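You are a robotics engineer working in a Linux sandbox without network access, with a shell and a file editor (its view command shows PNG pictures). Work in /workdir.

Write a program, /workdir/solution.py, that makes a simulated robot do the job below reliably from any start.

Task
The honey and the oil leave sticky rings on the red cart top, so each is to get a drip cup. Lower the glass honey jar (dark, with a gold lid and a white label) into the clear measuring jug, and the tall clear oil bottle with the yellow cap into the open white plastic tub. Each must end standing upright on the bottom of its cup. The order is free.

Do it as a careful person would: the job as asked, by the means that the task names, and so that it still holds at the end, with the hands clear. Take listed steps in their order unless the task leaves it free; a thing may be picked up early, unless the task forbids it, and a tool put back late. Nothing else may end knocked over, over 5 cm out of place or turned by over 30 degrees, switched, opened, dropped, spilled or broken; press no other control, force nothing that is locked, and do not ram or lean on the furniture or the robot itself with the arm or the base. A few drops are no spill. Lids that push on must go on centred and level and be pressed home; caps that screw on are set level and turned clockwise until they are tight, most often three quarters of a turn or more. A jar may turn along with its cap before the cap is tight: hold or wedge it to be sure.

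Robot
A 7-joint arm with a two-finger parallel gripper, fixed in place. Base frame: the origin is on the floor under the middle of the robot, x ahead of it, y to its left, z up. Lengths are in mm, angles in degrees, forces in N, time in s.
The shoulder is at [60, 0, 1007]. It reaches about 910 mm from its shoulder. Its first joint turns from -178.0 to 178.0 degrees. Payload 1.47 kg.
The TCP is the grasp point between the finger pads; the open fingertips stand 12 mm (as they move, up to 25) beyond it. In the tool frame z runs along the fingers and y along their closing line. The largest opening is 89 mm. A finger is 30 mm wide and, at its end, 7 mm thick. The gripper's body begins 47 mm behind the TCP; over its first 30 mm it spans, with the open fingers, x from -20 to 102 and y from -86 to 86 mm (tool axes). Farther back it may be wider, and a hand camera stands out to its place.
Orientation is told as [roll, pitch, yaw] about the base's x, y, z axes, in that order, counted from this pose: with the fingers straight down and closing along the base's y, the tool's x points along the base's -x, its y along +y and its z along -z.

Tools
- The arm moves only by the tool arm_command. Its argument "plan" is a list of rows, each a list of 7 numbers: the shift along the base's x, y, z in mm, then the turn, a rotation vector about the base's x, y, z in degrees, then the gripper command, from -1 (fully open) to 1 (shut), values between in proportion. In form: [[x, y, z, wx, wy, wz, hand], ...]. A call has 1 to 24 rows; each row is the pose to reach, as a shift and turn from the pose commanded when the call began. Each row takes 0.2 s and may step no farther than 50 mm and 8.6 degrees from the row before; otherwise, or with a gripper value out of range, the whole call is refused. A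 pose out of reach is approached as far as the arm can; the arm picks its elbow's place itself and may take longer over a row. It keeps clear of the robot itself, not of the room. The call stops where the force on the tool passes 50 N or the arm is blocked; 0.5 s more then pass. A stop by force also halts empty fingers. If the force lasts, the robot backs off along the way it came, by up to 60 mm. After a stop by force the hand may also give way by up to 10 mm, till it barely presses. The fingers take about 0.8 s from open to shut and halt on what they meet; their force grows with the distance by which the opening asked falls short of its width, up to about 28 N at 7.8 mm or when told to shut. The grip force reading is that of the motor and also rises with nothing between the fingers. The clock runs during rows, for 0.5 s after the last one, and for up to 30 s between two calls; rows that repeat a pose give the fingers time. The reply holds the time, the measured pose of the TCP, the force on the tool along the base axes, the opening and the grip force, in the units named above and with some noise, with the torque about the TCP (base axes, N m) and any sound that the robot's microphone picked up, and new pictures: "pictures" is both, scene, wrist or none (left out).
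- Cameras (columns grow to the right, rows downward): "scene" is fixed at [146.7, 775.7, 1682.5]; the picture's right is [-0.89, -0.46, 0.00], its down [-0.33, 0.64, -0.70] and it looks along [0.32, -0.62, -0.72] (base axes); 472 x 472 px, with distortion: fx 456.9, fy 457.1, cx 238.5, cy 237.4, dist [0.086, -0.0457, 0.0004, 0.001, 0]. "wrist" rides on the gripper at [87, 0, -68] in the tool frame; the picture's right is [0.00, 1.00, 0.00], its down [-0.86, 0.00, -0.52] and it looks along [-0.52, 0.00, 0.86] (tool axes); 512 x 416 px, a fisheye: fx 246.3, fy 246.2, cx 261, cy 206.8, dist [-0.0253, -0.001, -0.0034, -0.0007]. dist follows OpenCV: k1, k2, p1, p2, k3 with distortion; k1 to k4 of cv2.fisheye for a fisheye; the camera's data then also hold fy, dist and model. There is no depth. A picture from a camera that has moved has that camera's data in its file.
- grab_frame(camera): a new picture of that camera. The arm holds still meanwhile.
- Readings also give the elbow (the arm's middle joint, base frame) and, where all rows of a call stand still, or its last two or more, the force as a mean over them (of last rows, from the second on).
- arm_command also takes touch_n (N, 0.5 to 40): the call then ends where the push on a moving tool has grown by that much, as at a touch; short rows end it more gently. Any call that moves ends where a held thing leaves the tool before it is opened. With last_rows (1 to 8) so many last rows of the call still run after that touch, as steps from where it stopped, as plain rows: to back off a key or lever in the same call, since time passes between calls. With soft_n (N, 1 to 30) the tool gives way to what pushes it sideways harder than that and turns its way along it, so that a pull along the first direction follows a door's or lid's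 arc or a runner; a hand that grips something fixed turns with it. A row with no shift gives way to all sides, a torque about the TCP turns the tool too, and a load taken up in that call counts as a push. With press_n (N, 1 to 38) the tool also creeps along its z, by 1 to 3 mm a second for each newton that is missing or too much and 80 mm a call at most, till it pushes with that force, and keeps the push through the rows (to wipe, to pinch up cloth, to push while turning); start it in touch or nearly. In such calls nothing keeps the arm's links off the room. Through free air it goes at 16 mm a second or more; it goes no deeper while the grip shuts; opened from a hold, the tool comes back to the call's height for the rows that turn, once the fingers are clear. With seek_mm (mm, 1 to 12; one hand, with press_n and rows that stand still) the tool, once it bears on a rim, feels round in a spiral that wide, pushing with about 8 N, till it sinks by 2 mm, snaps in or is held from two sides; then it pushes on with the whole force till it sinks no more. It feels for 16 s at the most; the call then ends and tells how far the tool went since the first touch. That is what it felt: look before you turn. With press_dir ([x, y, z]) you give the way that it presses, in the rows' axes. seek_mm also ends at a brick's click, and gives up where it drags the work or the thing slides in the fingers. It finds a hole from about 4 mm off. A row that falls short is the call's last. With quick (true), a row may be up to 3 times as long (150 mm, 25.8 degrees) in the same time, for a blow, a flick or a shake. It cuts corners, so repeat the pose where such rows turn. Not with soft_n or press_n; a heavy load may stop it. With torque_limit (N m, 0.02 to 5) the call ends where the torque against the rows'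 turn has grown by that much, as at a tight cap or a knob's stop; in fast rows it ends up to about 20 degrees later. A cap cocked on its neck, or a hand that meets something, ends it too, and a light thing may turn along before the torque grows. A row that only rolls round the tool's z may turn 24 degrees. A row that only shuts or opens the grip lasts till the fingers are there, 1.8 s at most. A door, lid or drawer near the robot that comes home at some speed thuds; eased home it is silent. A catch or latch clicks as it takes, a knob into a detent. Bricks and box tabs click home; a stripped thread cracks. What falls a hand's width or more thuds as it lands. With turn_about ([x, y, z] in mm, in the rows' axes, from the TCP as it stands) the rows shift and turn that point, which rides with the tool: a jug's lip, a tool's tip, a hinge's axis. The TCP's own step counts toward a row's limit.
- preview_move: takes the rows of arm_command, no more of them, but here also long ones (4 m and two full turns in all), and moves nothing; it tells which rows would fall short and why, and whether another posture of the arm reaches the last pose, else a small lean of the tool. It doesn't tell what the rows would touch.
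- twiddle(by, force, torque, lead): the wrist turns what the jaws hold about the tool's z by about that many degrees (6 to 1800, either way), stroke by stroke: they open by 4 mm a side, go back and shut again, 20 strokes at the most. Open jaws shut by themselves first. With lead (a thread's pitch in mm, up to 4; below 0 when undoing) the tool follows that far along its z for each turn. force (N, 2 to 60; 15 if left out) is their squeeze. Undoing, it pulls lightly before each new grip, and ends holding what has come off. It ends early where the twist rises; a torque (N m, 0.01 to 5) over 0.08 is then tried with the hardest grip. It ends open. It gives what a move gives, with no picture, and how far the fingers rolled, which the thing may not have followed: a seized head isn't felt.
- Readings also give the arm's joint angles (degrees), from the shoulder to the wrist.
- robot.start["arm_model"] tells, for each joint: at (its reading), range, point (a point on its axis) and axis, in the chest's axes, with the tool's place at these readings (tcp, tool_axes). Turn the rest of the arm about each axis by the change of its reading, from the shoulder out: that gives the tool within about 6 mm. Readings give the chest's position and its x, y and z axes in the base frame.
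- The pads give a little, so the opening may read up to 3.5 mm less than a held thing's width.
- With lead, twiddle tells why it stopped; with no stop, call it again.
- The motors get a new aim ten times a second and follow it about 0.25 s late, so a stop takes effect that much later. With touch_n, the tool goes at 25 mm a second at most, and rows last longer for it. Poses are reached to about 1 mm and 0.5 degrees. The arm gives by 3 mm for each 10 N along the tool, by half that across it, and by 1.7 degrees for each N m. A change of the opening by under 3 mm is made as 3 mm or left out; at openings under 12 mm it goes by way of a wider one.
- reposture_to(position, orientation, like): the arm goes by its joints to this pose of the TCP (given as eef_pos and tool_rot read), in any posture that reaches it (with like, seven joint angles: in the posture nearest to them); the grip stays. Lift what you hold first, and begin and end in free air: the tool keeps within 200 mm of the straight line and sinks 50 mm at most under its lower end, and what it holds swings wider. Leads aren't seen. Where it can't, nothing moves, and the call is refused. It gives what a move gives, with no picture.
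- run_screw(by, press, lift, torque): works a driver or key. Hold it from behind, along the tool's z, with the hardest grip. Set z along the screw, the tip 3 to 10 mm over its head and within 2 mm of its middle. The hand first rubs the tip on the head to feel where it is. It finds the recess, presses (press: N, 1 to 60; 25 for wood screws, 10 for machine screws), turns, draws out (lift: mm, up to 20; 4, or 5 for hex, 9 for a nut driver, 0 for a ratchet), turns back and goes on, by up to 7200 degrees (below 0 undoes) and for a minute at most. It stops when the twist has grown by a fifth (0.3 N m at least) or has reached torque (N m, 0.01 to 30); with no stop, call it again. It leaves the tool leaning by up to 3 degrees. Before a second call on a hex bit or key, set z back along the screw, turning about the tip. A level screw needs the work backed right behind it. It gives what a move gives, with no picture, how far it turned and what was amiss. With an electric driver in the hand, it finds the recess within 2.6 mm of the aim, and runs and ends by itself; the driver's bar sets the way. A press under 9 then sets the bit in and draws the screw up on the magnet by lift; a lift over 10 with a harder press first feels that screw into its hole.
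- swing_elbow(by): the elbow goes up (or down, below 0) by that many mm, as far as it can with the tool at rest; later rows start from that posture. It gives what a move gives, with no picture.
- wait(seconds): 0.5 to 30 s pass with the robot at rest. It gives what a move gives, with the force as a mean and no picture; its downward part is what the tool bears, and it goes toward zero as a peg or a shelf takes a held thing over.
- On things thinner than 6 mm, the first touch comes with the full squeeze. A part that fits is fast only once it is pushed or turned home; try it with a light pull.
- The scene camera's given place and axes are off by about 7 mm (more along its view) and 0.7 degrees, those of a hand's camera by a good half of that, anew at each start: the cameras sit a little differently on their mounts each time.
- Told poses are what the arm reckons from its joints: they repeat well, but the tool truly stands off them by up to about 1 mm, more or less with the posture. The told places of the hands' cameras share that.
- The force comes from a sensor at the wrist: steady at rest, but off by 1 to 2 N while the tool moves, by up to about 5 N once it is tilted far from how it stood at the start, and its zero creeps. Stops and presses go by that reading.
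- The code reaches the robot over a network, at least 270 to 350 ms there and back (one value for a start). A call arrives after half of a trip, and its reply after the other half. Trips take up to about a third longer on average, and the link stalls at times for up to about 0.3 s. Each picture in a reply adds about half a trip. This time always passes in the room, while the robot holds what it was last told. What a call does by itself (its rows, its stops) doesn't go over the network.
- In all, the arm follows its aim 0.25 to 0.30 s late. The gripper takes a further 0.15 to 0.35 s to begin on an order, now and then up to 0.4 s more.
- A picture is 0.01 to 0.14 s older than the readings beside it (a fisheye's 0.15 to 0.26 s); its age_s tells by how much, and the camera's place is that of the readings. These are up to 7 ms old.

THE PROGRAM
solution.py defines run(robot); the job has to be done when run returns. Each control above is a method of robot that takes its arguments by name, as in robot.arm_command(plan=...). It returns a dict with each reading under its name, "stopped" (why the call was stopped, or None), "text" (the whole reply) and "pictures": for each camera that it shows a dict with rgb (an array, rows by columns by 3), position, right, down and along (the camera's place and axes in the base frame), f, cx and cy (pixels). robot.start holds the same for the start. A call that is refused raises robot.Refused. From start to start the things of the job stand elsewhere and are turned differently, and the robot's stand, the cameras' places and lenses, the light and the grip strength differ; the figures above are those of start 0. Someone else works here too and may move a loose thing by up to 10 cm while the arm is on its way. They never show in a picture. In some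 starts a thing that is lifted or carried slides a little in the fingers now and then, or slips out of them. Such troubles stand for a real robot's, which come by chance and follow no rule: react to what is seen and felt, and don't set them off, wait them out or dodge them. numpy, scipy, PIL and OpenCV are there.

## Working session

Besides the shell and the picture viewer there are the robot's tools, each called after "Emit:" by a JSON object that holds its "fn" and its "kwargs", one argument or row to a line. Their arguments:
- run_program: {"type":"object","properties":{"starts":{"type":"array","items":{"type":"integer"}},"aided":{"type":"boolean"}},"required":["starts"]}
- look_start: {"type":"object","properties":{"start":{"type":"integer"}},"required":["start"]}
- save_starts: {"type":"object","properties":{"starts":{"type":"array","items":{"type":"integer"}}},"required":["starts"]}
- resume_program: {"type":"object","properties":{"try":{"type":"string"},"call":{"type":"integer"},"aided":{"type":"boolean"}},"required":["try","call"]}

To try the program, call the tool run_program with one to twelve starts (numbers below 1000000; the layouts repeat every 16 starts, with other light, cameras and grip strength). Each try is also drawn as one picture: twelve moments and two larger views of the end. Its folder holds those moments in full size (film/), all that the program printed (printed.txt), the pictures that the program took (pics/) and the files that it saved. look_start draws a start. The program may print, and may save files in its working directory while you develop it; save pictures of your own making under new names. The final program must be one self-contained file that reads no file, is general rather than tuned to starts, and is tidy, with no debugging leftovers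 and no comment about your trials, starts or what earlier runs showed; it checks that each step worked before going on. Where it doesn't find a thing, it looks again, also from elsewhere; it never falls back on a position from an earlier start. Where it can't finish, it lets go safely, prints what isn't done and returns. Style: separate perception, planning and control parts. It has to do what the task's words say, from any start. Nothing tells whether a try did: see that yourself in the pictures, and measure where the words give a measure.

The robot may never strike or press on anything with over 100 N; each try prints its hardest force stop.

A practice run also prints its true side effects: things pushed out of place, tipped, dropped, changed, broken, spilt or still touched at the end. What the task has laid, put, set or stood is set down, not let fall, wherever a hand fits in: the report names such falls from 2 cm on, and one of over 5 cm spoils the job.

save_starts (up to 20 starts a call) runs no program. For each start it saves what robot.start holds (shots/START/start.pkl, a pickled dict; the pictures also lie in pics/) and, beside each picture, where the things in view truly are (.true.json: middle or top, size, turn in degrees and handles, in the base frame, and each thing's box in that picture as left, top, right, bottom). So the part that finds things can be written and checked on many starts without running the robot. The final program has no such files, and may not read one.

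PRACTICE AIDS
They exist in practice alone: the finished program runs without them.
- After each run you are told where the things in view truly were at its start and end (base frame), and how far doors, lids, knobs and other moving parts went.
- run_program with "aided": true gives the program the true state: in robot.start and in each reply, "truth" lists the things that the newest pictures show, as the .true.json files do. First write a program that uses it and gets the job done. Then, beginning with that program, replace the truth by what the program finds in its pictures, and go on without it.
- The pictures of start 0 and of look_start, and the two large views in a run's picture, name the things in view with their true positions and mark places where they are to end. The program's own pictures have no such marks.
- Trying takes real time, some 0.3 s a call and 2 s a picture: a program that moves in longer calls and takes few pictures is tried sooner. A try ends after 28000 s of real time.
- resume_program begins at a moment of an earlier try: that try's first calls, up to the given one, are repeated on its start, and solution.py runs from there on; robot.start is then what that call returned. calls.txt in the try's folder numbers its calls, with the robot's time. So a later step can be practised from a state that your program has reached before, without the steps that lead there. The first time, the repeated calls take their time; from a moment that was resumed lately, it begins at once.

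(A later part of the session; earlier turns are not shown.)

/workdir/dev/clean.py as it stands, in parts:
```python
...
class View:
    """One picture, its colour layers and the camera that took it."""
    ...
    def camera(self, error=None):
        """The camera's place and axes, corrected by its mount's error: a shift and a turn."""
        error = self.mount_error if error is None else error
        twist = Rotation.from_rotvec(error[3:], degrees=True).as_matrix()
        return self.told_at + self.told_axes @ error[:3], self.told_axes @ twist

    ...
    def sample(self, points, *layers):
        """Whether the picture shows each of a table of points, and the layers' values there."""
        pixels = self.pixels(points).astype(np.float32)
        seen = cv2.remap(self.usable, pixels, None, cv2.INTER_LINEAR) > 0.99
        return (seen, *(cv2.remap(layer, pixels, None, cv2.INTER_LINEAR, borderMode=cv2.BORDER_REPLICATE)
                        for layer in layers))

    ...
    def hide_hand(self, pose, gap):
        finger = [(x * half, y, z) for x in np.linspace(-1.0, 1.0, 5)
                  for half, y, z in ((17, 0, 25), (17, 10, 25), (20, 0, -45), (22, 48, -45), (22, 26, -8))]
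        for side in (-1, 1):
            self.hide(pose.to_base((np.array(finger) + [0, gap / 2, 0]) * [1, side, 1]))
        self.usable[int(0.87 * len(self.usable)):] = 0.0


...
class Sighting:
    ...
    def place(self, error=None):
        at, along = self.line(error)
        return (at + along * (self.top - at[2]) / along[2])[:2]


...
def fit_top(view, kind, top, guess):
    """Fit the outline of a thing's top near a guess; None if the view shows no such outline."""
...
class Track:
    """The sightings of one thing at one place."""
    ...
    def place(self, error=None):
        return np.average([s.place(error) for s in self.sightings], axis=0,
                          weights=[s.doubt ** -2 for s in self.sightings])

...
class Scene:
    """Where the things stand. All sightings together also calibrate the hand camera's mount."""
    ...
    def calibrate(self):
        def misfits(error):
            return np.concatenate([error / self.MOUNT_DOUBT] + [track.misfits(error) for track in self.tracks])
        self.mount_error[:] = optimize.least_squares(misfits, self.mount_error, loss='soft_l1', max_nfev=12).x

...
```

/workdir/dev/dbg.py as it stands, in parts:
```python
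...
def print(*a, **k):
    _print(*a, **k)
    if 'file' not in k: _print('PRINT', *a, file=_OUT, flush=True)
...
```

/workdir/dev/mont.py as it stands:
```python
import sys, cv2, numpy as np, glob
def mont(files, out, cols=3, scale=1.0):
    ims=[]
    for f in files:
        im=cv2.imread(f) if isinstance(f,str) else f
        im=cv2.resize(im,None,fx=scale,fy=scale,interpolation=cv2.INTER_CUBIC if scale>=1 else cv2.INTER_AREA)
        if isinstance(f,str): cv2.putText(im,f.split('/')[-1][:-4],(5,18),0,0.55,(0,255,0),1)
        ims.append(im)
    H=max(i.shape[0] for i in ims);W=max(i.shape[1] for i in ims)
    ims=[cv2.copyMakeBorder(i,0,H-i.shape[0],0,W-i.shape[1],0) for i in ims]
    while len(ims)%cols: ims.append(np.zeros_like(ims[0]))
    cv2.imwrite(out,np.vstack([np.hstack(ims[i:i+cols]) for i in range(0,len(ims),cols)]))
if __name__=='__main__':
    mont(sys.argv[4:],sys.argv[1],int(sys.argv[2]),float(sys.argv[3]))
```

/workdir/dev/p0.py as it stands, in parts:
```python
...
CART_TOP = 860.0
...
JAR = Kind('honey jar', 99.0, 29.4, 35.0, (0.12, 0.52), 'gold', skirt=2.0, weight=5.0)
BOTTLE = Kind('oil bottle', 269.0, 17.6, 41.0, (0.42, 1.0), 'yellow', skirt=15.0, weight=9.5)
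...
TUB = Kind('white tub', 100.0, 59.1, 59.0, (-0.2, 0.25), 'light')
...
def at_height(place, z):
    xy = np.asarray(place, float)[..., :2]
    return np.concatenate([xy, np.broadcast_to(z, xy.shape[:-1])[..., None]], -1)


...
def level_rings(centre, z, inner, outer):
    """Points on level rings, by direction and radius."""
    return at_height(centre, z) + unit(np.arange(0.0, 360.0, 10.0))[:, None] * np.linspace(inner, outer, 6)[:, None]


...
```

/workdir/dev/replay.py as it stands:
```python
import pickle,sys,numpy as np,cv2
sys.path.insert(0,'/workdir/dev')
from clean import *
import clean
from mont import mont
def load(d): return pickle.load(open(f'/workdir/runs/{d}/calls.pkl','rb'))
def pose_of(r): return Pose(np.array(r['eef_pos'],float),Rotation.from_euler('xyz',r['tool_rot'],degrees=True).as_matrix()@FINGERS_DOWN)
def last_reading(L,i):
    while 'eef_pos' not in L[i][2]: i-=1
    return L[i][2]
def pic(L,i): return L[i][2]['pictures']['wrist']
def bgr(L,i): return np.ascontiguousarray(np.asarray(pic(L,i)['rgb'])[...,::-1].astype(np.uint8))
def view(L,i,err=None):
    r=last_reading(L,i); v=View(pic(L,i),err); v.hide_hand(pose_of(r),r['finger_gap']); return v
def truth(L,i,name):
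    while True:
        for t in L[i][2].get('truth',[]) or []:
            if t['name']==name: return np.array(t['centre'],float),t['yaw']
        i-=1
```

View /workdir/w/a.png

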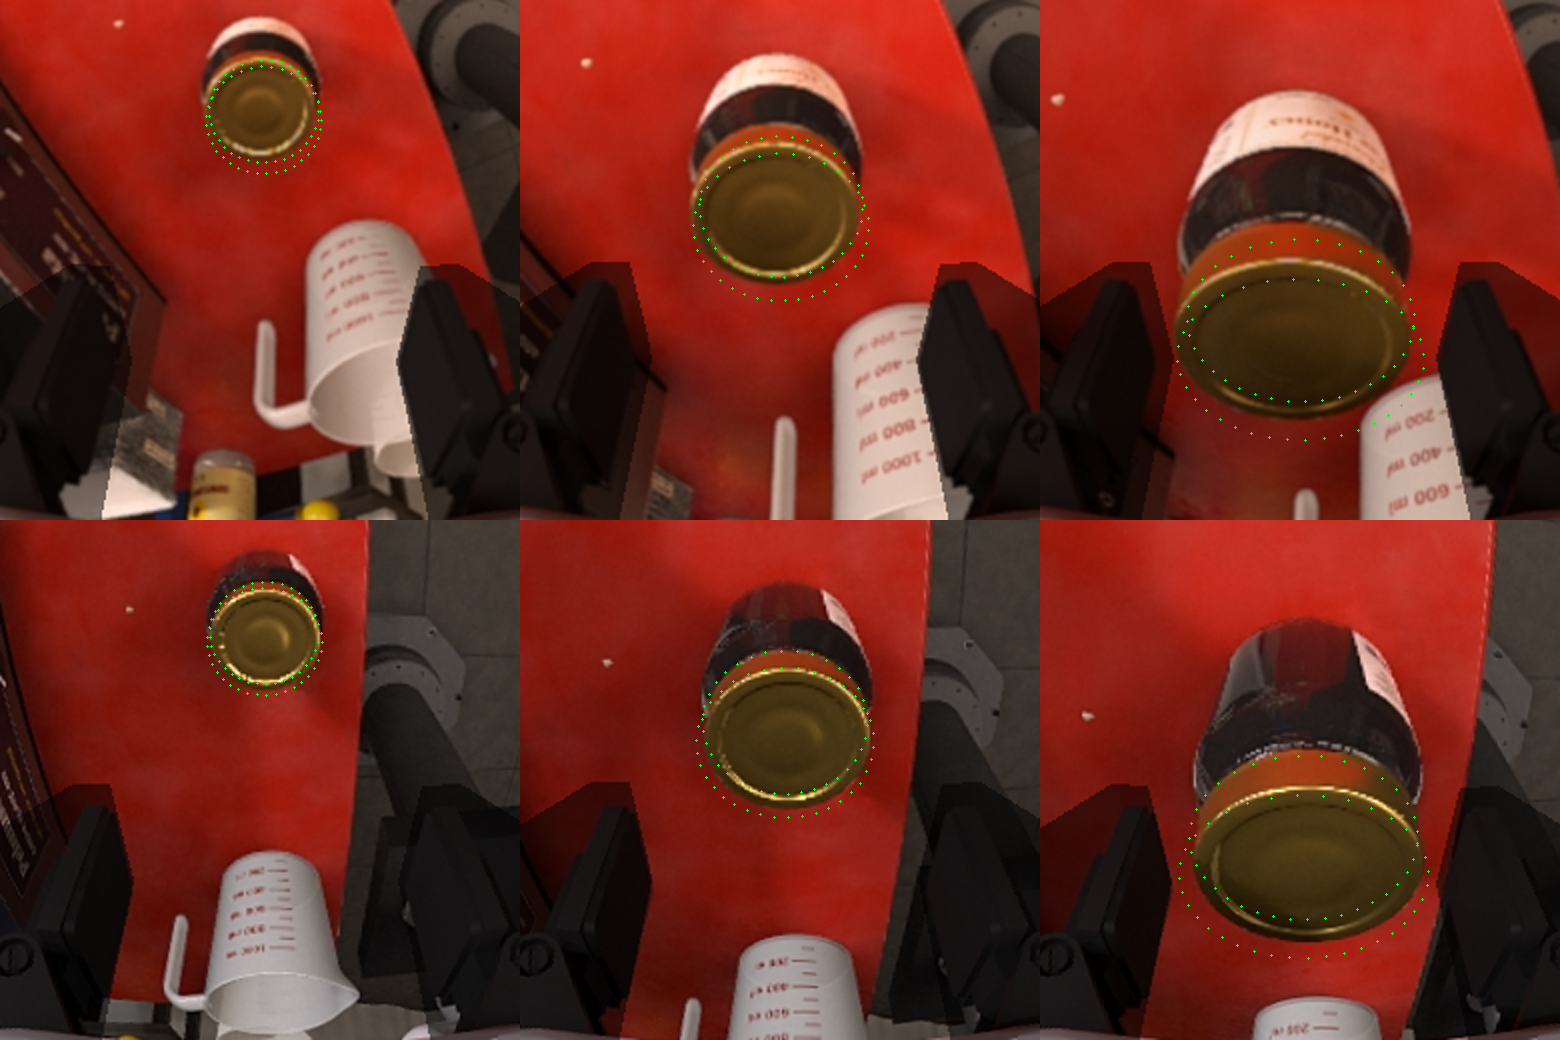

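```bash
cd /workdir && cat > /tmp/j1.py <<'E'
import sys,glob,pickle; sys.path.insert(0,'/workdir/dev')
from replay import *
# calibrate each run's mount from truth of tub/bottle/jug tracks + collect jar views
D=[]
for d in sorted(glob.glob('/workdir/runs/01[12]_*')):
    d=d.split('/')[-1]; L=load(d)
    idx=[i for i,(n,k,r) in enumerate(L) if n=='grab_frame' and i<135]
    S=[];J=[]
    for i in idx:
        r=last_reading(L,i); v=view(L,i)
        for kind,name in ((BOTTLE,'sunflower oil bottle'),(TUB,'water tub')):
            c,_=truth(L,i,name)
            if abs(c[2]-(993 if kind==BOTTLE else 910))>2: continue
            s=fit_top(v,kind,CART_TOP+kind.height,c)
            if s and s.quality>0.8: S.append((s,kind))
        c,_=truth(L,i,'honey jar')
        if abs(c[2]-908)<1.5 and r['finger_gap']>74: J.append((i,c))
    tr=[Track([s for s,k in S if k==kk]) for kk in (BOTTLE,TUB)]
    sc=Scene(); sc.tracks=[t for t in tr if len(t.sightings)>1]; sc.calibrate()
    print(d,np.round(sc.mount_error,2),len(J))
    for i,c in J:
        v=view(L,i,sc.mount_error.copy())
        if v.sample(level_rings(c,957,0,29))[0].mean()>0.9: D.append((d,i,c,pic(L,i),last_reading(L,i),sc.mount_error.copy()))
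pickle.dump(D,open('/tmp/jarviews.pkl','wb'))
print(len(D))
E
python /tmp/j1.py
cat > /tmp/j2.py <<'E'
import sys,glob,pickle; sys.path.insert(0,'/workdir/dev')
from replay import *
D=pickle.load(open('/tmp/jarviews.pkl','rb'))
V=[]
for d,i,c,p,r,e in D:
    v=View(p,e); v.hide_hand(pose_of(r),r['finger_gap']); at=v.camera()[0]
    ray=at_height(c,957)-at
    V.append((v,c,np.linalg.norm(ray),np.degrees(np.arctan2(np.linalg.norm(ray[:2]),-ray[2])),ray[:2]/np.linalg.norm(ray[:2])))
def ev(**k):
    kind=replace(JAR,**k); R=[]
    for v,c,dist,sl,u in V:
        s=fit_top(v,kind,CART_TOP+kind.height,c+[1,-1,0])
        if s: e=s.place()-c[:2]; R.append([dist,sl,s.quality,e@u,np.linalg.norm(e)])
        else: R.append([dist,sl,np.nan,np.nan,np.nan])
    R=np.array(R); print(k)
    for nm,m in (('<135 obl',(R[:,0]<135)&(R[:,1]>30)),('<135 top',(R[:,0]<135)&(R[:,1]<=30)),('<270',(R[:,0]>=135)&(R[:,0]<270)),('<450',(R[:,0]>=270)&(R[:,0]<450)),('far',(R[:,0]>=450)&(R[:,1]<50))):
        x=R[m]; print(f'   {nm:9s} n={m.sum():3d} fail={np.isnan(x[:,2]).sum():2d} q={np.nanmean(x[:,2]):.2f} qmin={np.nanmin(x[:,2]):.2f} radial={np.nanmean(x[:,3]):.1f} rms={np.sqrt(np.nanmean(x[:,4]**2)):.1f}')
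ev()
ev(height=97.)
ev(height=96.,skirt=0.,top_radius=29.)
ev(height=96.,edge_layer='yellow',skirt=11.,top_radius=30.)
ev(height=95.,edge_layer='yellow',skirt=0.,top_radius=30.)
E
python /tmp/j2.py
```

```text
011_start17 [ 3.16 -0.24  4.58  0.29  0.48 -0.16] 18
012_start11 [-1.65  0.92 -5.62  0.15  0.1   0.05] 28
012_start112 [-0.23 -2.35  0.02  0.   -0.03 -0.04] 29
012_start114 [-0.22 -0.19  0.03 -0.01  0.24  0.07] 17
012_start115 [ 3.78 -1.96  7.53  0.04  0.27  0.37] 29
012_start116 [ 0.69 -0.09 -8.09  0.13  0.48 -0.53] 29
012_start118 [ 0.12  1.86 -2.78 -0.2   0.03  0.03] 53
012_start122 [-1.65  0.84  1.71 -0.32 -0.18  0.  ] 38
012_start126 [ 0.37  1.99 -0.24  0.02  0.16  0.24] 30
260
{}
   <135 obl  n= 12 fail= 3 q=0.79 qmin=0.64 radial=-0.9 rms=2.3
   <135 top  n= 10 fail= 0 q=0.93 qmin=0.78 radial=-0.2 rms=1.5
   <270      n= 31 fail= 0 q=0.75 qmin=0.50 radial=-2.5 rms=3.6
   <450      n=109 fail= 0 q=0.91 qmin=0.79 radial=-0.4 rms=2.4
   far       n= 73 fail= 0 q=0.96 qmin=0.79 radial=0.6 rms=2.4
{'height': 97.0}
   <135 obl  n= 12 fail= 4 q=0.73 qmin=0.48 radial=0.5 rms=2.3
   <135 top  n= 10 fail= 0 q=0.92 qmin=0.69 radial=0.5 rms=1.6
   <270      n= 31 fail= 2 q=0.76 qmin=0.59 radial=-2.0 rms=3.6
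   <450      n=109 fail= 0 q=0.91 qmin=0.75 radial=0.3 rms=2.5
   far       n= 73 fail= 0 q=0.96 qmin=0.79 radial=2.3 rms=3.3
{'height': 96.0, 'skirt': 0.0, 'top_radius': 29.0}
   <135 obl  n= 12 fail= 1 q=0.65 qmin=0.50 radial=0.4 rms=2.4
   <135 top  n= 10 fail= 0 q=0.87 qmin=0.57 radial=0.7 rms=1.7
   <270      n= 31 fail= 1 q=0.73 qmin=0.56 radial=-1.8 rms=3.6
   <450      n=109 fail= 0 q=0.92 qmin=0.75 radial=0.4 rms=2.6
   far       n= 73 fail= 0 q=0.96 qmin=0.79 radial=2.4 rms=3.3
{'height': 96.0, 'edge_layer': 'yellow', 'skirt': 11.0, 'top_radius': 30.0}
   <135 obl  n= 12 fail= 0 q=0.81 qmin=0.50 radial=0.4 rms=2.5
   <135 top  n= 10 fail= 0 q=0.82 qmin=0.64 radial=1.0 rms=2.0
   <270      n= 31 fail= 0 q=0.79 qmin=0.56 radial=-0.6 rms=2.5
   <450      n=109 fail= 0 q=0.79 qmin=0.48 radial=1.2 rms=3.0
   far       n= 73 fail= 3 q=0.70 qmin=0.50 radial=3.7 rms=4.7
{'height': 95.0, 'edge_layer': 'yellow', 'skirt': 0.0, 'top_radius': 30.0}
   <135 obl  n= 12 fail= 4 q=0.76 qmin=0.62 radial=1.6 rms=2.4
   <135 top  n= 10 fail= 0 q=0.88 qmin=0.75 radial=0.9 rms=1.8
   <270      n= 31 fail= 1 q=0.76 qmin=0.53 radial=-0.2 rms=2.5
   <450      n=109 fail= 0 q=0.81 qmin=0.58 radial=0.3 rms=2.5
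   far       n= 73 fail= 3 q=0.72 qmin=0.49 radial=0.0 rms=2.8
```

```bash
cd /workdir && cat > /tmp/g3.py <<'E'
import pickle,sys,numpy as np,glob
for d in sorted(glob.glob('runs/01[12]_*')):
    L=pickle.load(open(d+'/calls.pkl','rb'))
    last={};gap=89;pg=89
    for i,(n,k,r) in enumerate(L):
        if 'finger_gap' in r: pg=gap; gap=r['finger_gap']
        for t in r.get('truth',[]) or []:
            c=np.array(t['centre'])
            if t['name'] in last and np.linalg.norm(c-last[t['name']])>8 and ((gap>69.4 and pg>69.4) or t['name'] in('water tub','measuring jug')): print(d,i,t['name'],last[t['name']],c)
            last[t['name']]=c
    print(d,list(last))
E
python /tmp/g3.py
cat > /tmp/j3.py <<'E'
exec(open('/tmp/j2.py').read().split('def ev')[0])
def ev2(ks):
    kinds=[replace(JAR,**k) for k in ks]; R=[]
    for v,c,dist,sl,u in V:
        ss=[s for s in (fit_top(v,kind,CART_TOP+kind.height,c+[1,-1,0]) for kind in kinds) if s]
        if ss: s=max(ss,key=lambda s:s.quality); e=s.place()-c[:2]; R.append([dist,sl,s.quality,e@u,np.linalg.norm(e)])
        else: R.append([dist,sl,np.nan,np.nan,np.nan])
    R=np.array(R); print(ks)
    for nm,m in (('<135 obl',(R[:,0]<135)&(R[:,1]>30)),('<135 top',(R[:,0]<135)&(R[:,1]<=30)),('<270',(R[:,0]>=135)&(R[:,0]<270)),('<450',(R[:,0]>=270)&(R[:,0]<450)),('far',(R[:,0]>=450)&(R[:,1]<50))):
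        x=R[m]; print(f'   {nm:9s} n={m.sum():3d} fail={np.isnan(x[:,2]).sum():2d} q={np.nanmean(x[:,2]):.2f} qmin={np.nanmin(x[:,2]):.2f} radial={np.nanmean(x[:,3]):.1f} rms={np.sqrt(np.nanmean(x[:,4]**2)):.1f}')
ev2([{},dict(edge_layer='yellow',skirt=14.,top_radius=30.)])
ev2([dict(height=98.),dict(height=98.,edge_layer='yellow',skirt=14.)])
ev2([dict(height=98.),dict(height=98.,edge_layer='yellow',skirt=14.),dict(height=98.,edge_layer='yellow',skirt=3.)])
E
python /tmp/j3.py
```

```text
runs/011_start17 28 paper tray [531. 465. 971.] [531. 465. 981.]
runs/011_start17 29 paper tray [531. 465. 971.] [531. 465. 981.]
runs/011_start17 30 paper tray [531. 465. 971.] [531. 465. 981.]
runs/011_start17 56 paper tray [531. 465. 971.] [531. 465. 981.]
runs/011_start17 57 paper tray [531. 465. 971.] [531. 465. 981.]
runs/011_start17 62 paper tray [531. 465. 971.] [531. 465. 981.]
runs/011_start17 62 paper tray pack [531. 465. 940.] [531. 465. 887.]
runs/011_start17 63 paper tray [531. 465. 971.] [531. 465. 981.]
runs/011_start17 63 paper tray pack [531. 465. 887.] [531. 465. 940.]
runs/011_start17 63 paper tray pack [531. 465. 940.] [531. 465. 887.]
runs/011_start17 64 paper tray [531. 465. 971.] [531. 465. 981.]
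runs/011_start17 64 paper tray pack [531. 465. 887.] [531. 465. 940.]
runs/011_start17 64 paper tray pack [531. 465. 940.] [531. 465. 887.]
runs/011_start17 65 paper tray [531. 465. 971.] [531. 465. 981.]
runs/011_start17 65 paper tray pack [531. 465. 887.] [531. 465. 940.]
runs/011_start17 65 paper tray pack [531. 465. 940.] [531. 465. 887.]
runs/011_start17 66 paper tray [531. 465. 971.] [531. 465. 981.]
runs/011_start17 67 paper tray [531. 465. 971.] [531. 465. 981.]
runs/011_start17 68 paper tray [531. 465. 971.] [531. 465. 981.]
runs/011_start17 69 paper tray [531. 465. 971.] [531. 465. 981.]
runs/011_start17 70 paper tray [531. 465. 971.] [531. 465. 981.]
runs/011_start17 70 paper tray pack [531. 465. 887.] [531. 465. 940.]
runs/011_start17 70 paper tray pack [531. 465. 940.] [531. 465. 887.]
runs/011_start17 71 paper tray [531. 465. 971.] [531. 465. 981.]
runs/011_start17 71 paper tray pack [531. 465. 887.] [531. 465. 940.]
runs/011_start17 71 paper tray pack [531. 465. 940.] [531. 465. 887.]
runs/011_start17 72 paper tray [531. 465. 971.] [531. 465. 981.]
runs/011_start17 72 paper tray pack [531. 465. 887.] [531. 465. 940.]
runs/011_start17 73 paper tray [531. 465. 971.] [531. 465. 981.]
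runs/011_start17 74 paper tray [531. 465. 971.] [531. 465. 981.]
runs/011_start17 74 paper tray pack [531. 465. 940.] [531. 465. 887.]
runs/011_start17 75 paper tray [531. 465. 971.] [531. 465. 981.]
runs/011_start17 75 paper tray pack [531. 465. 887.] [531. 465. 940.]
runs/011_start17 75 paper tray pack [531. 465. 940.] [531. 465. 887.]
runs/011_start17 76 paper tray [531. 465. 971.] [531. 465. 981.]
runs/011_start17 76 paper tray pack [531. 465. 887.] [531. 465. 940.]
runs/011_start17 76 paper tray pack [531. 465. 940.] [531. 465. 887.]
runs/011_start17 77 paper tray [531. 465. 971.] [531. 465. 981.]
runs/011_start17 77 paper tray pack [531. 465. 887.] [531. 465. 940.]
runs/011_start17 77 paper tray pack [531. 465. 940.] [531. 465. 887.]
runs/011_start17 78 paper tray [531. 465. 971.] [531. 465. 981.]
runs/011_start17 78 paper tray pack [531. 465. 887.] [531. 465. 940.]
runs/011_start17 78 paper tray pack [531. 465. 940.] [531. 465. 887.]
runs/011_start17 79 paper tray [531. 465. 971.] [531. 465. 981.]
runs/011_start17 79 paper tray pack [531. 465. 887.] [531. 465. 940.]
runs/011_start17 79 paper tray pack [531. 465. 940.] [531. 465. 887.]
runs/011_start17 80 paper tray [531. 465. 971.] [531. 465. 981.]
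runs/011_start17 80 paper tray pack [531. 465. 887.] [531. 465. 940.]
runs/011_start17 80 paper tray pack [531. 465. 940.] [531. 465. 887.]
runs/011_start17 81 paper tray [531. 465. 971.] [531. 465. 981.]
runs/011_start17 81 paper tray pack [531. 465. 887.] [531. 465. 940.]
runs/011_start17 81 paper tray pack [531. 465. 940.] [531. 465. 887.]
runs/011_start17 93 paper tray [531. 465. 971.] [531. 465. 981.]
runs/011_start17 93 paper tray pack [531. 465. 887.] [531. 465. 940.]
runs/011_start17 94 paper tray [531. 465. 971.] [531. 465. 981.]
runs/011_start17 97 paper tray [531. 465. 971.] [531. 465. 981.]
runs/011_start17 98 paper tray [531. 465. 971.] [531. 465. 981.]
runs/011_start17 ['honey jar', 'measuring jug', 'sunflower oil bottle', 'water tub', 'yellow oil cap', 'lid', 'ladle', 'thermostat dial', 'griddle power switch', 'paper tray', 'paper tray pack', 'crepe griddle', 'white sugar lid', 'black nozzle cap', 'brown vanilla cap', 'sugar jar']
runs/012_start11 59 paper tray [ 704. -147.  971.] [ 704. -147.  981.]
runs/012_start11 60 paper tray [ 704. -147.  971.] [ 704. -147.  981.]
runs/012_start11 92 paper tray [ 704. -147.  971.] [ 704. -147.  981.]
runs/012_start11 93 paper tray [ 704. -147.  971.] [ 704. -147.  981.]
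runs/012_start11 94 paper tray [ 704. -147.  971.] [ 704. -147.  981.]
runs/012_start11 103 paper tray [ 704. -147.  971.] [ 704. -147.  981.]
runs/012_start11 103 paper tray pack [ 704. -147.  940.] [ 704. -147.  887.]
runs/012_start11 104 paper tray [ 704. -147.  971.] [ 704. -147.  981.]
runs/012_start11 104 paper tray pack [ 704. -147.  887.] [ 704. -147.  940.]
runs/012_start11 104 paper tray pack [ 704. -147.  940.] [ 704. -147.  887.]
runs/012_start11 105 paper tray [ 704. -147.  971.] [ 704. -147.  981.]
runs/012_start11 105 paper tray pack [ 704. -147.  887.] [ 704. -147.  940.]
runs/012_start11 105 paper tray pack [ 704. -147.  940.] [ 704. -147.  887.]
runs/012_start11 106 paper tray pack [ 704. -147.  887.] [ 704. -147.  940.]
runs/012_start11 106 paper tray pack [ 704. -147.  940.] [ 704. -147.  887.]
runs/012_start11 107 paper tray pack [ 704. -147.  887.] [ 704. -147.  940.]
runs/012_start11 107 paper tray pack [ 704. -147.  940.] [ 704. -147.  887.]
runs/012_start11 108 paper tray pack [ 704. -147.  887.] [ 704. -147.  940.]
runs/012_start11 108 paper tray pack [ 704. -147.  940.] [ 704. -147.  887.]
runs/012_start11 109 paper tray pack [ 704. -147.  887.] [ 704. -147.  940.]
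runs/012_start11 109 paper tray pack [ 704. -147.  940.] [ 704. -147.  887.]
runs/012_start11 110 paper tray pack [ 704. -147.  887.] [ 704. -147.  940.]
runs/012_start11 110 paper tray pack [ 704. -147.  940.] [ 704. -147.  887.]
runs/012_start11 111 paper tray [ 704. -147.  971.] [ 704. -147.  981.]
runs/012_start11 111 paper tray pack [ 704. -147.  887.] [ 704. -147.  940.]
runs/012_start11 111 paper tray pack [ 704. -147.  940.] [ 704. -147.  887.]
runs/012_start11 112 paper tray [ 704. -147.  971.] [ 704. -147.  981.]
runs/012_start11 112 paper tray pack [ 704. -147.  887.] [ 704. -147.  940.]
runs/012_start11 112 paper tray pack [ 704. -147.  940.] [ 704. -147.  887.]
runs/012_start11 113 paper tray pack [ 704. -147.  887.] [ 704. -147.  940.]
runs/012_start11 113 paper tray pack [ 704. -147.  940.] [ 704. -147.  887.]
runs/012_start11 148 paper tray pack [ 704. -147.  887.] [ 704. -147.  940.]
runs/012_start11 148 paper tray pack [ 704. -147.  940.] [ 704. -147.  887.]
runs/012_start11 149 paper tray pack [ 704. -147.  887.] [ 704. -147.  940.]
runs/012_start11 149 paper tray pack [ 704. -147.  940.] [ 704. -147.  887.]
runs/012_start11 156 paper tray pack [ 704. -147.  887.] [ 704. -147.  940.]
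runs/012_start11 157 paper tray [ 704. -147.  971.] [ 704. -147.  981.]
runs/012_start11 157 paper tray pack [ 704. -147.  940.] [ 704. -147.  887.]
runs/012_start11 158 paper tray pack [ 704. -147.  887.] [ 704. -147.  940.]
runs/012_start11 158 paper tray pack [ 704. -147.  940.] [ 704. -147.  887.]
runs/012_start11 159 paper tray pack [ 704. -147.  887.] [ 704. -147.  940.]
runs/012_start11 159 paper tray pack [ 704. -147.  940.] [ 704. -147.  887.]
runs/012_start11 160 paper tray [ 704. -147.  971.] [ 704. -147.  981.]
runs/012_start11 162 paper tray pack [ 704. -147.  887.] [ 704. -147.  940.]
runs/012_start11 162 paper tray pack [ 704. -147.  940.] [ 704. -147.  887.]
runs/012_start11 163 paper tray [ 704. -147.  971.] [ 704. -147.  981.]
runs/012_start11 163 paper tray pack [ 704. -147.  887.] [ 704. -147.  940.]
runs/012_start11 163 paper tray pack [ 704. -147.  940.] [ 704. -147.  887.]
runs/012_start11 164 paper tray [ 704. -147.  971.] [ 704. -147.  981.]
runs/012_start11 164 paper tray pack [ 704. -147.  887.] [ 704. -147.  940.]
runs/012_start11 164 paper tray pack [ 704. -147.  940.] [ 704. -147.  887.]
runs/012_start11 165 paper tray pack [ 704. -147.  887.] [ 704. -147.  940.]
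runs/012_start11 165 paper tray pack [ 704. -147.  940.] [ 704. -147.  887.]
runs/012_start11 166 paper tray pack [ 704. -147.  887.] [ 704. -147.  940.]
runs/012_start11 166 paper tray pack [ 704. -147.  940.] [ 704. -147.  887.]
runs/012_start11 167 paper tray pack [ 704. -147.  887.] [ 704. -147.  940.]
runs/012_start11 167 paper tray pack [ 704. -147.  940.] [ 704. -147.  887.]
runs/012_start11 168 paper tray pack [ 704. -147.  887.] [ 704. -147.  940.]
runs/012_start11 168 paper tray pack [ 704. -147.  940.] [ 704. -147.  887.]
runs/012_start11 169 paper tray pack [ 704. -147.  887.] [ 704. -147.  940.]
runs/012_start11 169 paper tray pack [ 704. -147.  940.] [ 704. -147.  887.]
runs/012_start11 204 paper tray [ 704. -147.  971.] [ 704. -147.  981.]
runs/012_start11 204 paper tray pack [ 704. -147.  887.] [ 704. -147.  940.]
runs/012_start11 204 paper tray pack [ 704. -147.  940.] [ 704. -147.  887.]
runs/012_start11 205 paper tray [ 704. -147.  971.] [ 704. -147.  981.]
runs/012_start11 205 paper tray pack [ 704. -147.  887.] [ 704. -147.  940.]
runs/012_start11 205 paper tray pack [ 704. -147.  940.] [ 704. -147.  887.]
runs/012_start11 208 paper tray [ 704. -147.  971.] [ 704. -147.  981.]
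runs/012_start11 212 paper tray pack [ 704. -147.  887.] [ 704. -147.  940.]
runs/012_start11 213 paper tray [ 704. -147.  971.] [ 704. -147.  981.]
runs/012_start11 213 paper tray pack [ 704. -147.  940.] [ 704. -147.  887.]
runs/012_start11 214 paper tray pack [ 704. -147.  887.] [ 704. -147.  940.]
runs/012_start11 214 paper tray pack [ 704. -147.  940.] [ 704. -147.  887.]
runs/012_start11 215 paper tray pack [ 704. -147.  887.] [ 704. -147.  940.]
runs/012_start11 215 paper tray pack [ 704. -147.  940.] [ 704. -147.  887.]
runs/012_start11 218 paper tray [ 704. -147.  971.] [ 704. -147.  981.]
runs/012_start11 218 paper tray pack [ 704. -147.  887.] [ 704. -147.  940.]
runs/012_start11 218 paper tray pack [ 704. -147.  940.] [ 704. -147.  887.]
runs/012_start11 219 paper tray [ 704. -147.  971.] [ 704. -147.  981.]
runs/012_start11 219 paper tray pack [ 704. -147.  887.] [ 704. -147.  940.]
runs/012_start11 219 paper tray pack [ 704. -147.  940.] [ 704. -147.  887.]
runs/012_start11 220 paper tray [ 704. -147.  971.] [ 704. -147.  981.]
runs/012_start11 220 paper tray pack [ 704. -147.  887.] [ 704. -147.  940.]
runs/012_start11 220 paper tray pack [ 704. -147.  940.] [ 704. -147.  887.]
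runs/012_start11 221 paper tray pack [ 704. -147.  887.] [ 704. -147.  940.]
runs/012_start11 221 paper tray pack [ 704. -147.  940.] [ 704. -147.  887.]
runs/012_start11 222 paper tray pack [ 704. -147.  887.] [ 704. -147.  940.]
runs/012_start11 222 paper tray pack [ 704. -147.  940.] [ 704. -147.  887.]
runs/012_start11 223 paper tray pack [ 704. -147.  887.] [ 704. -147.  940.]
runs/012_start11 223 paper tray pack [ 704. -147.  940.] [ 704. -147.  887.]
runs/012_start11 224 paper tray pack [ 704. -147.  887.] [ 704. -147.  940.]
runs/012_start11 224 paper tray pack [ 704. -147.  940.] [ 704. -147.  887.]
runs/012_start11 225 paper tray pack [ 704. -147.  887.] [ 704. -147.  940.]
runs/012_start11 225 paper tray pack [ 704. -147.  940.] [ 704. -147.  887.]
runs/012_start11 239 paper tray pack [ 704. -147.  887.] [ 704. -147.  940.]
runs/012_start11 240 paper tray [ 704. -147.  971.] [ 704. -147.  981.]
runs/012_start11 240 paper tray pack [ 704. -147.  940.] [ 704. -147.  887.]
runs/012_start11 241 paper tray pack [ 704. -147.  887.] [ 704. -147.  940.]
runs/012_start11 241 paper tray pack [ 704. -147.  940.] [ 704. -147.  887.]
runs/012_start11 242 paper tray pack [ 704. -147.  887.] [ 704. -147.  940.]
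runs/012_start11 242 paper tray pack [ 704. -147.  940.] [ 704. -147.  887.]
runs/012_start11 245 paper tray [ 704. -147.  971.] [ 704. -147.  981.]
runs/012_start11 245 paper tray pack [ 704. -147.  887.] [ 704. -147.  940.]
runs/012_start11 245 paper tray pack [ 704. -147.  940.] [ 704. -147.  887.]
runs/012_start11 246 paper tray [ 704. -147.  971.] [ 704. -147.  981.]
runs/012_start11 246 paper tray pack [ 704. -147.  887.] [ 704. -147.  940.]
runs/012_start11 246 paper tray pack [ 704. -147.  940.] [ 704. -147.  887.]
runs/012_start11 247 paper tray [ 704. -147.  971.] [ 704. -147.  981.]
runs/012_start11 247 paper tray pack [ 704. -147.  887.] [ 704. -147.  940.]
runs/012_start11 247 paper tray pack [ 704. -147.  940.] [ 704. -147.  887.]
runs/012_start11 248 paper tray pack [ 704. -147.  887.] [ 704. -147.  940.]
runs/012_start11 248 paper tray pack [ 704. -147.  940.] [ 704. -147.  887.]
runs/012_start11 249 paper tray pack [ 704. -147.  887.] [ 704. -147.  940.]
runs/012_start11 249 paper tray pack [ 704. -147.  940.] [ 704. -147.  887.]
runs/012_start11 250 paper tray pack [ 704. -147.  887.] [ 704. -147.  940.]
runs/012_start11 250 paper tray pack [ 704. -147.  940.] [ 704. -147.  887.]
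runs/012_start11 251 paper tray pack [ 704. -147.  887.] [ 704. -147.  940.]
runs/012_start11 251 paper tray pack [ 704. -147.  940.] [ 704. -147.  887.]
runs/012_start11 252 paper tray pack [ 704. -147.  887.] [ 704. -147.  940.]
runs/012_start11 252 paper tray pack [ 704. -147.  940.] [ 704. -147.  887.]
runs/012_start11 265 paper tray pack [ 704. -147.  887.] [ 704. -147.  940.]
runs/012_start11 266 paper tray [ 704. -147.  971.] [ 704. -147.  981.]
runs/012_start11 266 paper tray pack [ 704. -147.  940.] [ 704. -147.  887.]
runs/012_start11 267 paper tray pack [ 704. -147.  887.] [ 704. -147.  940.]
runs/012_start11 267 paper tray pack [ 704. -147.  940.] [ 704. -147.  887.]
runs/012_start11 268 paper tray pack [ 704. -147.  887.] [ 704. -147.  940.]
runs/012_start11 268 paper tray pack [ 704. -147.  940.] [ 704. -147.  887.]
runs/012_start11 271 paper tray [ 704. -147.  971.] [ 704. -147.  981.]
runs/012_start11 271 paper tray pack [ 704. -147.  887.] [ 704. -147.  940.]
runs/012_start11 271 paper tray pack [ 704. -147.  940.] [ 704. -147.  887.]
runs/012_start11 272 paper tray [ 704. -147.  971.] [ 704. -147.  981.]
runs/012_start11 272 paper tray pack [ 704. -147.  887.] [ 704. -147.  940.]
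runs/012_start11 272 paper tray pack [ 704. -147.  940.] [ 704. -147.  887.]
runs/012_start11 273 paper tray [ 704. -147.  971.] [ 704. -147.  981.]
runs/012_start11 273 paper tray pack [ 704. -147.  887.] [ 704. -147.  940.]
runs/012_start11 273 paper tray pack [ 704. -147.  940.] [ 704. -147.  887.]
runs/012_start11 274 paper tray pack [ 704. -147.  887.] [ 704. -147.  940.]
runs/012_start11 274 paper tray pack [ 704. -147.  940.] [ 704. -147.  887.]
runs/012_start11 275 paper tray pack [ 704. -147.  887.] [ 704. -147.  940.]
runs/012_start11 275 paper tray pack [ 704. -147.  940.] [ 704. -147.  887.]
runs/012_start11 276 paper tray pack [ 704. -147.  887.] [ 704. -147.  940.]
runs/012_start11 276 paper tray pack [ 704. -147.  940.] [ 704. -147.  887.]
runs/012_start11 277 paper tray pack [ 704. -147.  887.] [ 704. -147.  940.]
runs/012_start11 277 paper tray pack [ 704. -147.  940.] [ 704. -147.  887.]
< truncated lines 203-1381 >
...126 137 paper tray pack [531. 465. 940.] [531. 465. 887.]
runs/012_start126 138 paper tray pack [531. 465. 887.] [531. 465. 940.]
runs/012_start126 138 paper tray pack [531. 465. 940.] [531. 465. 887.]
runs/012_start126 139 paper tray pack [531. 465. 887.] [531. 465. 940.]
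runs/012_start126 139 paper tray pack [531. 465. 940.] [531. 465. 887.]
runs/012_start126 140 paper tray pack [531. 465. 887.] [531. 465. 940.]
runs/012_start126 140 paper tray pack [531. 465. 940.] [531. 465. 887.]
runs/012_start126 141 paper tray pack [531. 465. 887.] [531. 465. 940.]
runs/012_start126 141 paper tray pack [531. 465. 940.] [531. 465. 887.]
runs/012_start126 142 paper tray pack [531. 465. 887.] [531. 465. 940.]
runs/012_start126 142 paper tray pack [531. 465. 940.] [531. 465. 887.]
runs/012_start126 143 paper tray pack [531. 465. 887.] [531. 465. 940.]
runs/012_start126 143 paper tray pack [531. 465. 940.] [531. 465. 887.]
runs/012_start126 144 paper tray pack [531. 465. 887.] [531. 465. 940.]
runs/012_start126 144 paper tray pack [531. 465. 940.] [531. 465. 887.]
runs/012_start126 145 paper tray pack [531. 465. 887.] [531. 465. 940.]
runs/012_start126 145 paper tray pack [531. 465. 940.] [531. 465. 887.]
runs/012_start126 154 paper tray [531. 465. 971.] [531. 465. 981.]
runs/012_start126 154 paper tray pack [531. 465. 887.] [531. 465. 940.]
runs/012_start126 155 paper tray [531. 465. 971.] [531. 465. 981.]
runs/012_start126 158 paper tray [531. 465. 971.] [531. 465. 981.]
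runs/012_start126 159 paper tray [531. 465. 971.] [531. 465. 981.]
runs/012_start126 160 paper tray [531. 465. 971.] [531. 465. 981.]
runs/012_start126 160 paper tray pack [531. 465. 940.] [531. 465. 887.]
runs/012_start126 161 paper tray [531. 465. 971.] [531. 465. 981.]
runs/012_start126 161 paper tray pack [531. 465. 887.] [531. 465. 940.]
runs/012_start126 161 paper tray pack [531. 465. 940.] [531. 465. 887.]
runs/012_start126 162 paper tray pack [531. 465. 887.] [531. 465. 940.]
runs/012_start126 162 paper tray pack [531. 465. 940.] [531. 465. 887.]
runs/012_start126 163 paper tray pack [531. 465. 887.] [531. 465. 940.]
runs/012_start126 163 paper tray pack [531. 465. 940.] [531. 465. 887.]
runs/012_start126 164 paper tray pack [531. 465. 887.] [531. 465. 940.]
runs/012_start126 164 paper tray pack [531. 465. 940.] [531. 465. 887.]
runs/012_start126 165 paper tray pack [531. 465. 887.] [531. 465. 940.]
runs/012_start126 165 paper tray pack [531. 465. 940.] [531. 465. 887.]
runs/012_start126 166 paper tray pack [531. 465. 887.] [531. 465. 940.]
runs/012_start126 166 paper tray pack [531. 465. 940.] [531. 465. 887.]
runs/012_start126 167 paper tray pack [531. 465. 887.] [531. 465. 940.]
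runs/012_start126 167 paper tray pack [531. 465. 940.] [531. 465. 887.]
runs/012_start126 168 paper tray pack [531. 465. 887.] [531. 465. 940.]
runs/012_start126 168 paper tray pack [531. 465. 940.] [531. 465. 887.]
runs/012_start126 169 paper tray pack [531. 465. 887.] [531. 465. 940.]
runs/012_start126 169 paper tray pack [531. 465. 940.] [531. 465. 887.]
runs/012_start126 170 paper tray pack [531. 465. 887.] [531. 465. 940.]
runs/012_start126 170 paper tray pack [531. 465. 940.] [531. 465. 887.]
runs/012_start126 171 paper tray pack [531. 465. 887.] [531. 465. 940.]
runs/012_start126 171 paper tray pack [531. 465. 940.] [531. 465. 887.]
runs/012_start126 206 paper tray pack [531. 465. 887.] [531. 465. 940.]
runs/012_start126 206 paper tray pack [531. 465. 940.] [531. 465. 887.]
runs/012_start126 207 paper tray pack [531. 465. 887.] [531. 465. 940.]
runs/012_start126 207 paper tray pack [531. 465. 940.] [531. 465. 887.]
runs/012_start126 210 paper tray [531. 465. 971.] [531. 465. 981.]
runs/012_start126 210 paper tray pack [531. 465. 887.] [531. 465. 940.]
runs/012_start126 211 paper tray [531. 465. 971.] [531. 465. 981.]
runs/012_start126 214 paper tray [531. 465. 971.] [531. 465. 981.]
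runs/012_start126 215 paper tray [531. 465. 971.] [531. 465. 981.]
runs/012_start126 216 paper tray [531. 465. 971.] [531. 465. 981.]
runs/012_start126 216 paper tray pack [531. 465. 940.] [531. 465. 887.]
runs/012_start126 217 paper tray [531. 465. 971.] [531. 465. 981.]
runs/012_start126 217 paper tray pack [531. 465. 887.] [531. 465. 940.]
runs/012_start126 217 paper tray pack [531. 465. 940.] [531. 465. 887.]
runs/012_start126 218 paper tray pack [531. 465. 887.] [531. 465. 940.]
runs/012_start126 218 paper tray pack [531. 465. 940.] [531. 465. 887.]
runs/012_start126 219 paper tray pack [531. 465. 887.] [531. 465. 940.]
runs/012_start126 219 paper tray pack [531. 465. 940.] [531. 465. 887.]
runs/012_start126 220 paper tray pack [531. 465. 887.] [531. 465. 940.]
runs/012_start126 220 paper tray pack [531. 465. 940.] [531. 465. 887.]
runs/012_start126 221 paper tray pack [531. 465. 887.] [531. 465. 940.]
runs/012_start126 221 paper tray pack [531. 465. 940.] [531. 465. 887.]
runs/012_start126 222 paper tray pack [531. 465. 887.] [531. 465. 940.]
runs/012_start126 222 paper tray pack [531. 465. 940.] [531. 465. 887.]
runs/012_start126 223 paper tray pack [531. 465. 887.] [531. 465. 940.]
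runs/012_start126 223 paper tray pack [531. 465. 940.] [531. 465. 887.]
runs/012_start126 224 paper tray pack [531. 465. 887.] [531. 465. 940.]
runs/012_start126 224 paper tray pack [531. 465. 940.] [531. 465. 887.]
runs/012_start126 225 paper tray pack [531. 465. 887.] [531. 465. 940.]
runs/012_start126 225 paper tray pack [531. 465. 940.] [531. 465. 887.]
runs/012_start126 226 paper tray pack [531. 465. 887.] [531. 465. 940.]
runs/012_start126 226 paper tray pack [531. 465. 940.] [531. 465. 887.]
runs/012_start126 227 paper tray pack [531. 465. 887.] [531. 465. 940.]
runs/012_start126 227 paper tray pack [531. 465. 940.] [531. 465. 887.]
runs/012_start126 262 paper tray pack [531. 465. 887.] [531. 465. 940.]
runs/012_start126 262 paper tray pack [531. 465. 940.] [531. 465. 887.]
runs/012_start126 263 paper tray pack [531. 465. 887.] [531. 465. 940.]
runs/012_start126 263 paper tray pack [531. 465. 940.] [531. 465. 887.]
runs/012_start126 266 paper tray [531. 465. 971.] [531. 465. 981.]
runs/012_start126 266 paper tray pack [531. 465. 887.] [531. 465. 940.]
runs/012_start126 267 paper tray [531. 465. 971.] [531. 465. 981.]
runs/012_start126 270 paper tray [531. 465. 971.] [531. 465. 981.]
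runs/012_start126 271 paper tray [531. 465. 971.] [531. 465. 981.]
runs/012_start126 272 paper tray [531. 465. 971.] [531. 465. 981.]
runs/012_start126 272 paper tray pack [531. 465. 940.] [531. 465. 887.]
runs/012_start126 273 paper tray [531. 465. 971.] [531. 465. 981.]
runs/012_start126 273 paper tray pack [531. 465. 887.] [531. 465. 940.]
runs/012_start126 273 paper tray pack [531. 465. 940.] [531. 465. 887.]
runs/012_start126 274 paper tray pack [531. 465. 887.] [531. 465. 940.]
runs/012_start126 274 paper tray pack [531. 465. 940.] [531. 465. 887.]
runs/012_start126 275 paper tray pack [531. 465. 887.] [531. 465. 940.]
runs/012_start126 275 paper tray pack [531. 465. 940.] [531. 465. 887.]
runs/012_start126 276 paper tray pack [531. 465. 887.] [531. 465. 940.]
runs/012_start126 276 paper tray pack [531. 465. 940.] [531. 465. 887.]
runs/012_start126 277 paper tray pack [531. 465. 887.] [531. 465. 940.]
runs/012_start126 277 paper tray pack [531. 465. 940.] [531. 465. 887.]
runs/012_start126 278 paper tray pack [531. 465. 887.] [531. 465. 940.]
runs/012_start126 278 paper tray pack [531. 465. 940.] [531. 465. 887.]
runs/012_start126 279 paper tray pack [531. 465. 887.] [531. 465. 940.]
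runs/012_start126 279 paper tray pack [531. 465. 940.] [531. 465. 887.]
runs/012_start126 280 paper tray pack [531. 465. 887.] [531. 465. 940.]
runs/012_start126 280 paper tray pack [531. 465. 940.] [531. 465. 887.]
runs/012_start126 281 paper tray pack [531. 465. 887.] [531. 465. 940.]
runs/012_start126 281 paper tray pack [531. 465. 940.] [531. 465. 887.]
runs/012_start126 282 paper tray pack [531. 465. 887.] [531. 465. 940.]
runs/012_start126 282 paper tray pack [531. 465. 940.] [531. 465. 887.]
runs/012_start126 283 paper tray pack [531. 465. 887.] [531. 465. 940.]
runs/012_start126 283 paper tray pack [531. 465. 940.] [531. 465. 887.]
runs/012_start126 318 paper tray pack [531. 465. 887.] [531. 465. 940.]
runs/012_start126 318 paper tray pack [531. 465. 940.] [531. 465. 887.]
runs/012_start126 319 paper tray pack [531. 465. 887.] [531. 465. 940.]
runs/012_start126 319 paper tray pack [531. 465. 940.] [531. 465. 887.]
runs/012_start126 322 paper tray [531. 465. 971.] [531. 465. 981.]
runs/012_start126 322 paper tray pack [531. 465. 887.] [531. 465. 940.]
runs/012_start126 323 paper tray [531. 465. 971.] [531. 465. 981.]
runs/012_start126 326 paper tray [531. 465. 971.] [531. 465. 981.]
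runs/012_start126 327 paper tray [531. 465. 971.] [531. 465. 981.]
runs/012_start126 328 paper tray [531. 465. 971.] [531. 465. 981.]
runs/012_start126 328 paper tray pack [531. 465. 940.] [531. 465. 887.]
runs/012_start126 329 paper tray [531. 465. 971.] [531. 465. 981.]
runs/012_start126 329 paper tray pack [531. 465. 887.] [531. 465. 940.]
runs/012_start126 329 paper tray pack [531. 465. 940.] [531. 465. 887.]
runs/012_start126 330 paper tray pack [531. 465. 887.] [531. 465. 940.]
runs/012_start126 330 paper tray pack [531. 465. 940.] [531. 465. 887.]
runs/012_start126 331 paper tray pack [531. 465. 887.] [531. 465. 940.]
runs/012_start126 331 paper tray pack [531. 465. 940.] [531. 465. 887.]
runs/012_start126 332 paper tray pack [531. 465. 887.] [531. 465. 940.]
runs/012_start126 332 paper tray pack [531. 465. 940.] [531. 465. 887.]
runs/012_start126 333 paper tray pack [531. 465. 887.] [531. 465. 940.]
runs/012_start126 333 paper tray pack [531. 465. 940.] [531. 465. 887.]
runs/012_start126 334 paper tray pack [531. 465. 887.] [531. 465. 940.]
runs/012_start126 334 paper tray pack [531. 465. 940.] [531. 465. 887.]
runs/012_start126 335 paper tray pack [531. 465. 887.] [531. 465. 940.]
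runs/012_start126 335 paper tray pack [531. 465. 940.] [531. 465. 887.]
runs/012_start126 336 paper tray pack [531. 465. 887.] [531. 465. 940.]
runs/012_start126 336 paper tray pack [531. 465. 940.] [531. 465. 887.]
runs/012_start126 337 paper tray pack [531. 465. 887.] [531. 465. 940.]
runs/012_start126 337 paper tray pack [531. 465. 940.] [531. 465. 887.]
runs/012_start126 338 paper tray pack [531. 465. 887.] [531. 465. 940.]
runs/012_start126 338 paper tray pack [531. 465. 940.] [531. 465. 887.]
runs/012_start126 339 paper tray pack [531. 465. 887.] [531. 465. 940.]
runs/012_start126 339 paper tray pack [531. 465. 940.] [531. 465. 887.]
runs/012_start126 374 paper tray pack [531. 465. 887.] [531. 465. 940.]
runs/012_start126 374 paper tray pack [531. 465. 940.] [531. 465. 887.]
runs/012_start126 375 paper tray pack [531. 465. 887.] [531. 465. 940.]
runs/012_start126 375 paper tray pack [531. 465. 940.] [531. 465. 887.]
runs/012_start126 378 paper tray [531. 465. 971.] [531. 465. 981.]
runs/012_start126 378 paper tray pack [531. 465. 887.] [531. 465. 940.]
runs/012_start126 379 paper tray [531. 465. 971.] [531. 465. 981.]
runs/012_start126 382 paper tray [531. 465. 971.] [531. 465. 981.]
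runs/012_start126 383 paper tray [531. 465. 971.] [531. 465. 981.]
runs/012_start126 384 paper tray [531. 465. 971.] [531. 465. 981.]
runs/012_start126 384 paper tray pack [531. 465. 940.] [531. 465. 887.]
runs/012_start126 385 paper tray [531. 465. 971.] [531. 465. 981.]
runs/012_start126 385 paper tray pack [531. 465. 887.] [531. 465. 940.]
runs/012_start126 385 paper tray pack [531. 465. 940.] [531. 465. 887.]
runs/012_start126 386 paper tray pack [531. 465. 887.] [531. 465. 940.]
runs/012_start126 386 paper tray pack [531. 465. 940.] [531. 465. 887.]
runs/012_start126 387 paper tray pack [531. 465. 887.] [531. 465. 940.]
runs/012_start126 387 paper tray pack [531. 465. 940.] [531. 465. 887.]
runs/012_start126 388 paper tray pack [531. 465. 887.] [531. 465. 940.]
runs/012_start126 388 paper tray pack [531. 465. 940.] [531. 465. 887.]
runs/012_start126 389 paper tray pack [531. 465. 887.] [531. 465. 940.]
runs/012_start126 389 paper tray pack [531. 465. 940.] [531. 465. 887.]
runs/012_start126 390 paper tray pack [531. 465. 887.] [531. 465. 940.]
runs/012_start126 390 paper tray pack [531. 465. 940.] [531. 465. 887.]
runs/012_start126 391 paper tray pack [531. 465. 887.] [531. 465. 940.]
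runs/012_start126 391 paper tray pack [531. 465. 940.] [531. 465. 887.]
runs/012_start126 392 paper tray pack [531. 465. 887.] [531. 465. 940.]
runs/012_start126 392 paper tray pack [531. 465. 940.] [531. 465. 887.]
runs/012_start126 393 paper tray pack [531. 465. 887.] [531. 465. 940.]
runs/012_start126 393 paper tray pack [531. 465. 940.] [531. 465. 887.]
runs/012_start126 394 paper tray pack [531. 465. 887.] [531. 465. 940.]
runs/012_start126 394 paper tray pack [531. 465. 940.] [531. 465. 887.]
runs/012_start126 395 paper tray pack [531. 465. 887.] [531. 465. 940.]
runs/012_start126 395 paper tray pack [531. 465. 940.] [531. 465. 887.]
runs/012_start126 401 paper tray pack [531. 465. 887.] [531. 465. 940.]
runs/012_start126 401 paper tray pack [531. 465. 940.] [531. 465. 887.]
runs/012_start126 402 paper tray pack [531. 465. 887.] [531. 465. 940.]
runs/012_start126 402 paper tray pack [531. 465. 940.] [531. 465. 887.]
runs/012_start126 ['honey jar', 'measuring jug', 'sunflower oil bottle', 'water tub', 'ladle', 'yellow oil cap', 'paper tray', 'thermostat dial', 'lid', 'griddle power switch', 'crepe griddle', 'batter pot', 'crepe griddle cord', 'crepe griddle plug', 'paper tray pack', 'white sugar lid', 'black nozzle cap', 'brown vanilla cap', 'sugar jar', 'caramel sauce bottle', 'vanilla bottle', 'red syrup cap']
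[{}, {'edge_layer': 'yellow', 'skirt': 14.0, 'top_radius': 30.0}]
   <135 obl  n= 12 fail= 0 q=0.91 qmin=0.84 radial=-1.5 rms=3.0
   <135 top  n= 10 fail= 0 q=0.93 qmin=0.78 radial=-0.2 rms=1.5
   <270      n= 31 fail= 0 q=0.86 qmin=0.70 radial=-2.2 rms=3.5
   <450      n=109 fail= 0 q=0.92 qmin=0.79 radial=-0.4 rms=2.4
   far       n= 73 fail= 0 q=0.96 qmin=0.79 radial=0.6 rms=2.4
[{'height': 98.0}, {'height': 98.0, 'edge_layer': 'yellow', 'skirt': 14.0}]
   <135 obl  n= 12 fail= 0 q=0.90 qmin=0.84 radial=-0.4 rms=2.7
   <135 top  n= 10 fail= 0 q=0.94 qmin=0.83 radial=0.1 rms=1.5
   <270      n= 31 fail= 0 q=0.85 qmin=0.69 radial=-1.6 rms=3.2
   <450      n=109 fail= 0 q=0.92 qmin=0.78 radial=-0.1 rms=2.4
   far       n= 73 fail= 0 q=0.96 qmin=0.80 radial=1.5 rms=2.7
[{'height': 98.0}, {'height': 98.0, 'edge_layer': 'yellow', 'skirt': 14.0}, {'height': 98.0, 'edge_layer': 'yellow', 'skirt': 3.0}]
   <135 obl  n= 12 fail= 0 q=0.90 qmin=0.84 radial=-0.4 rms=2.7
   <135 top  n= 10 fail= 0 q=0.94 qmin=0.83 radial=0.1 rms=1.5
   <270      n= 31 fail= 0 q=0.86 qmin=0.70 radial=-1.6 rms=3.2
   <450      n=109 fail= 0 q=0.92 qmin=0.78 radial=-0.1 rms=2.4
   far       n= 73 fail= 0 q=0.96 qmin=0.80 radial=1.5 rms=2.7
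```

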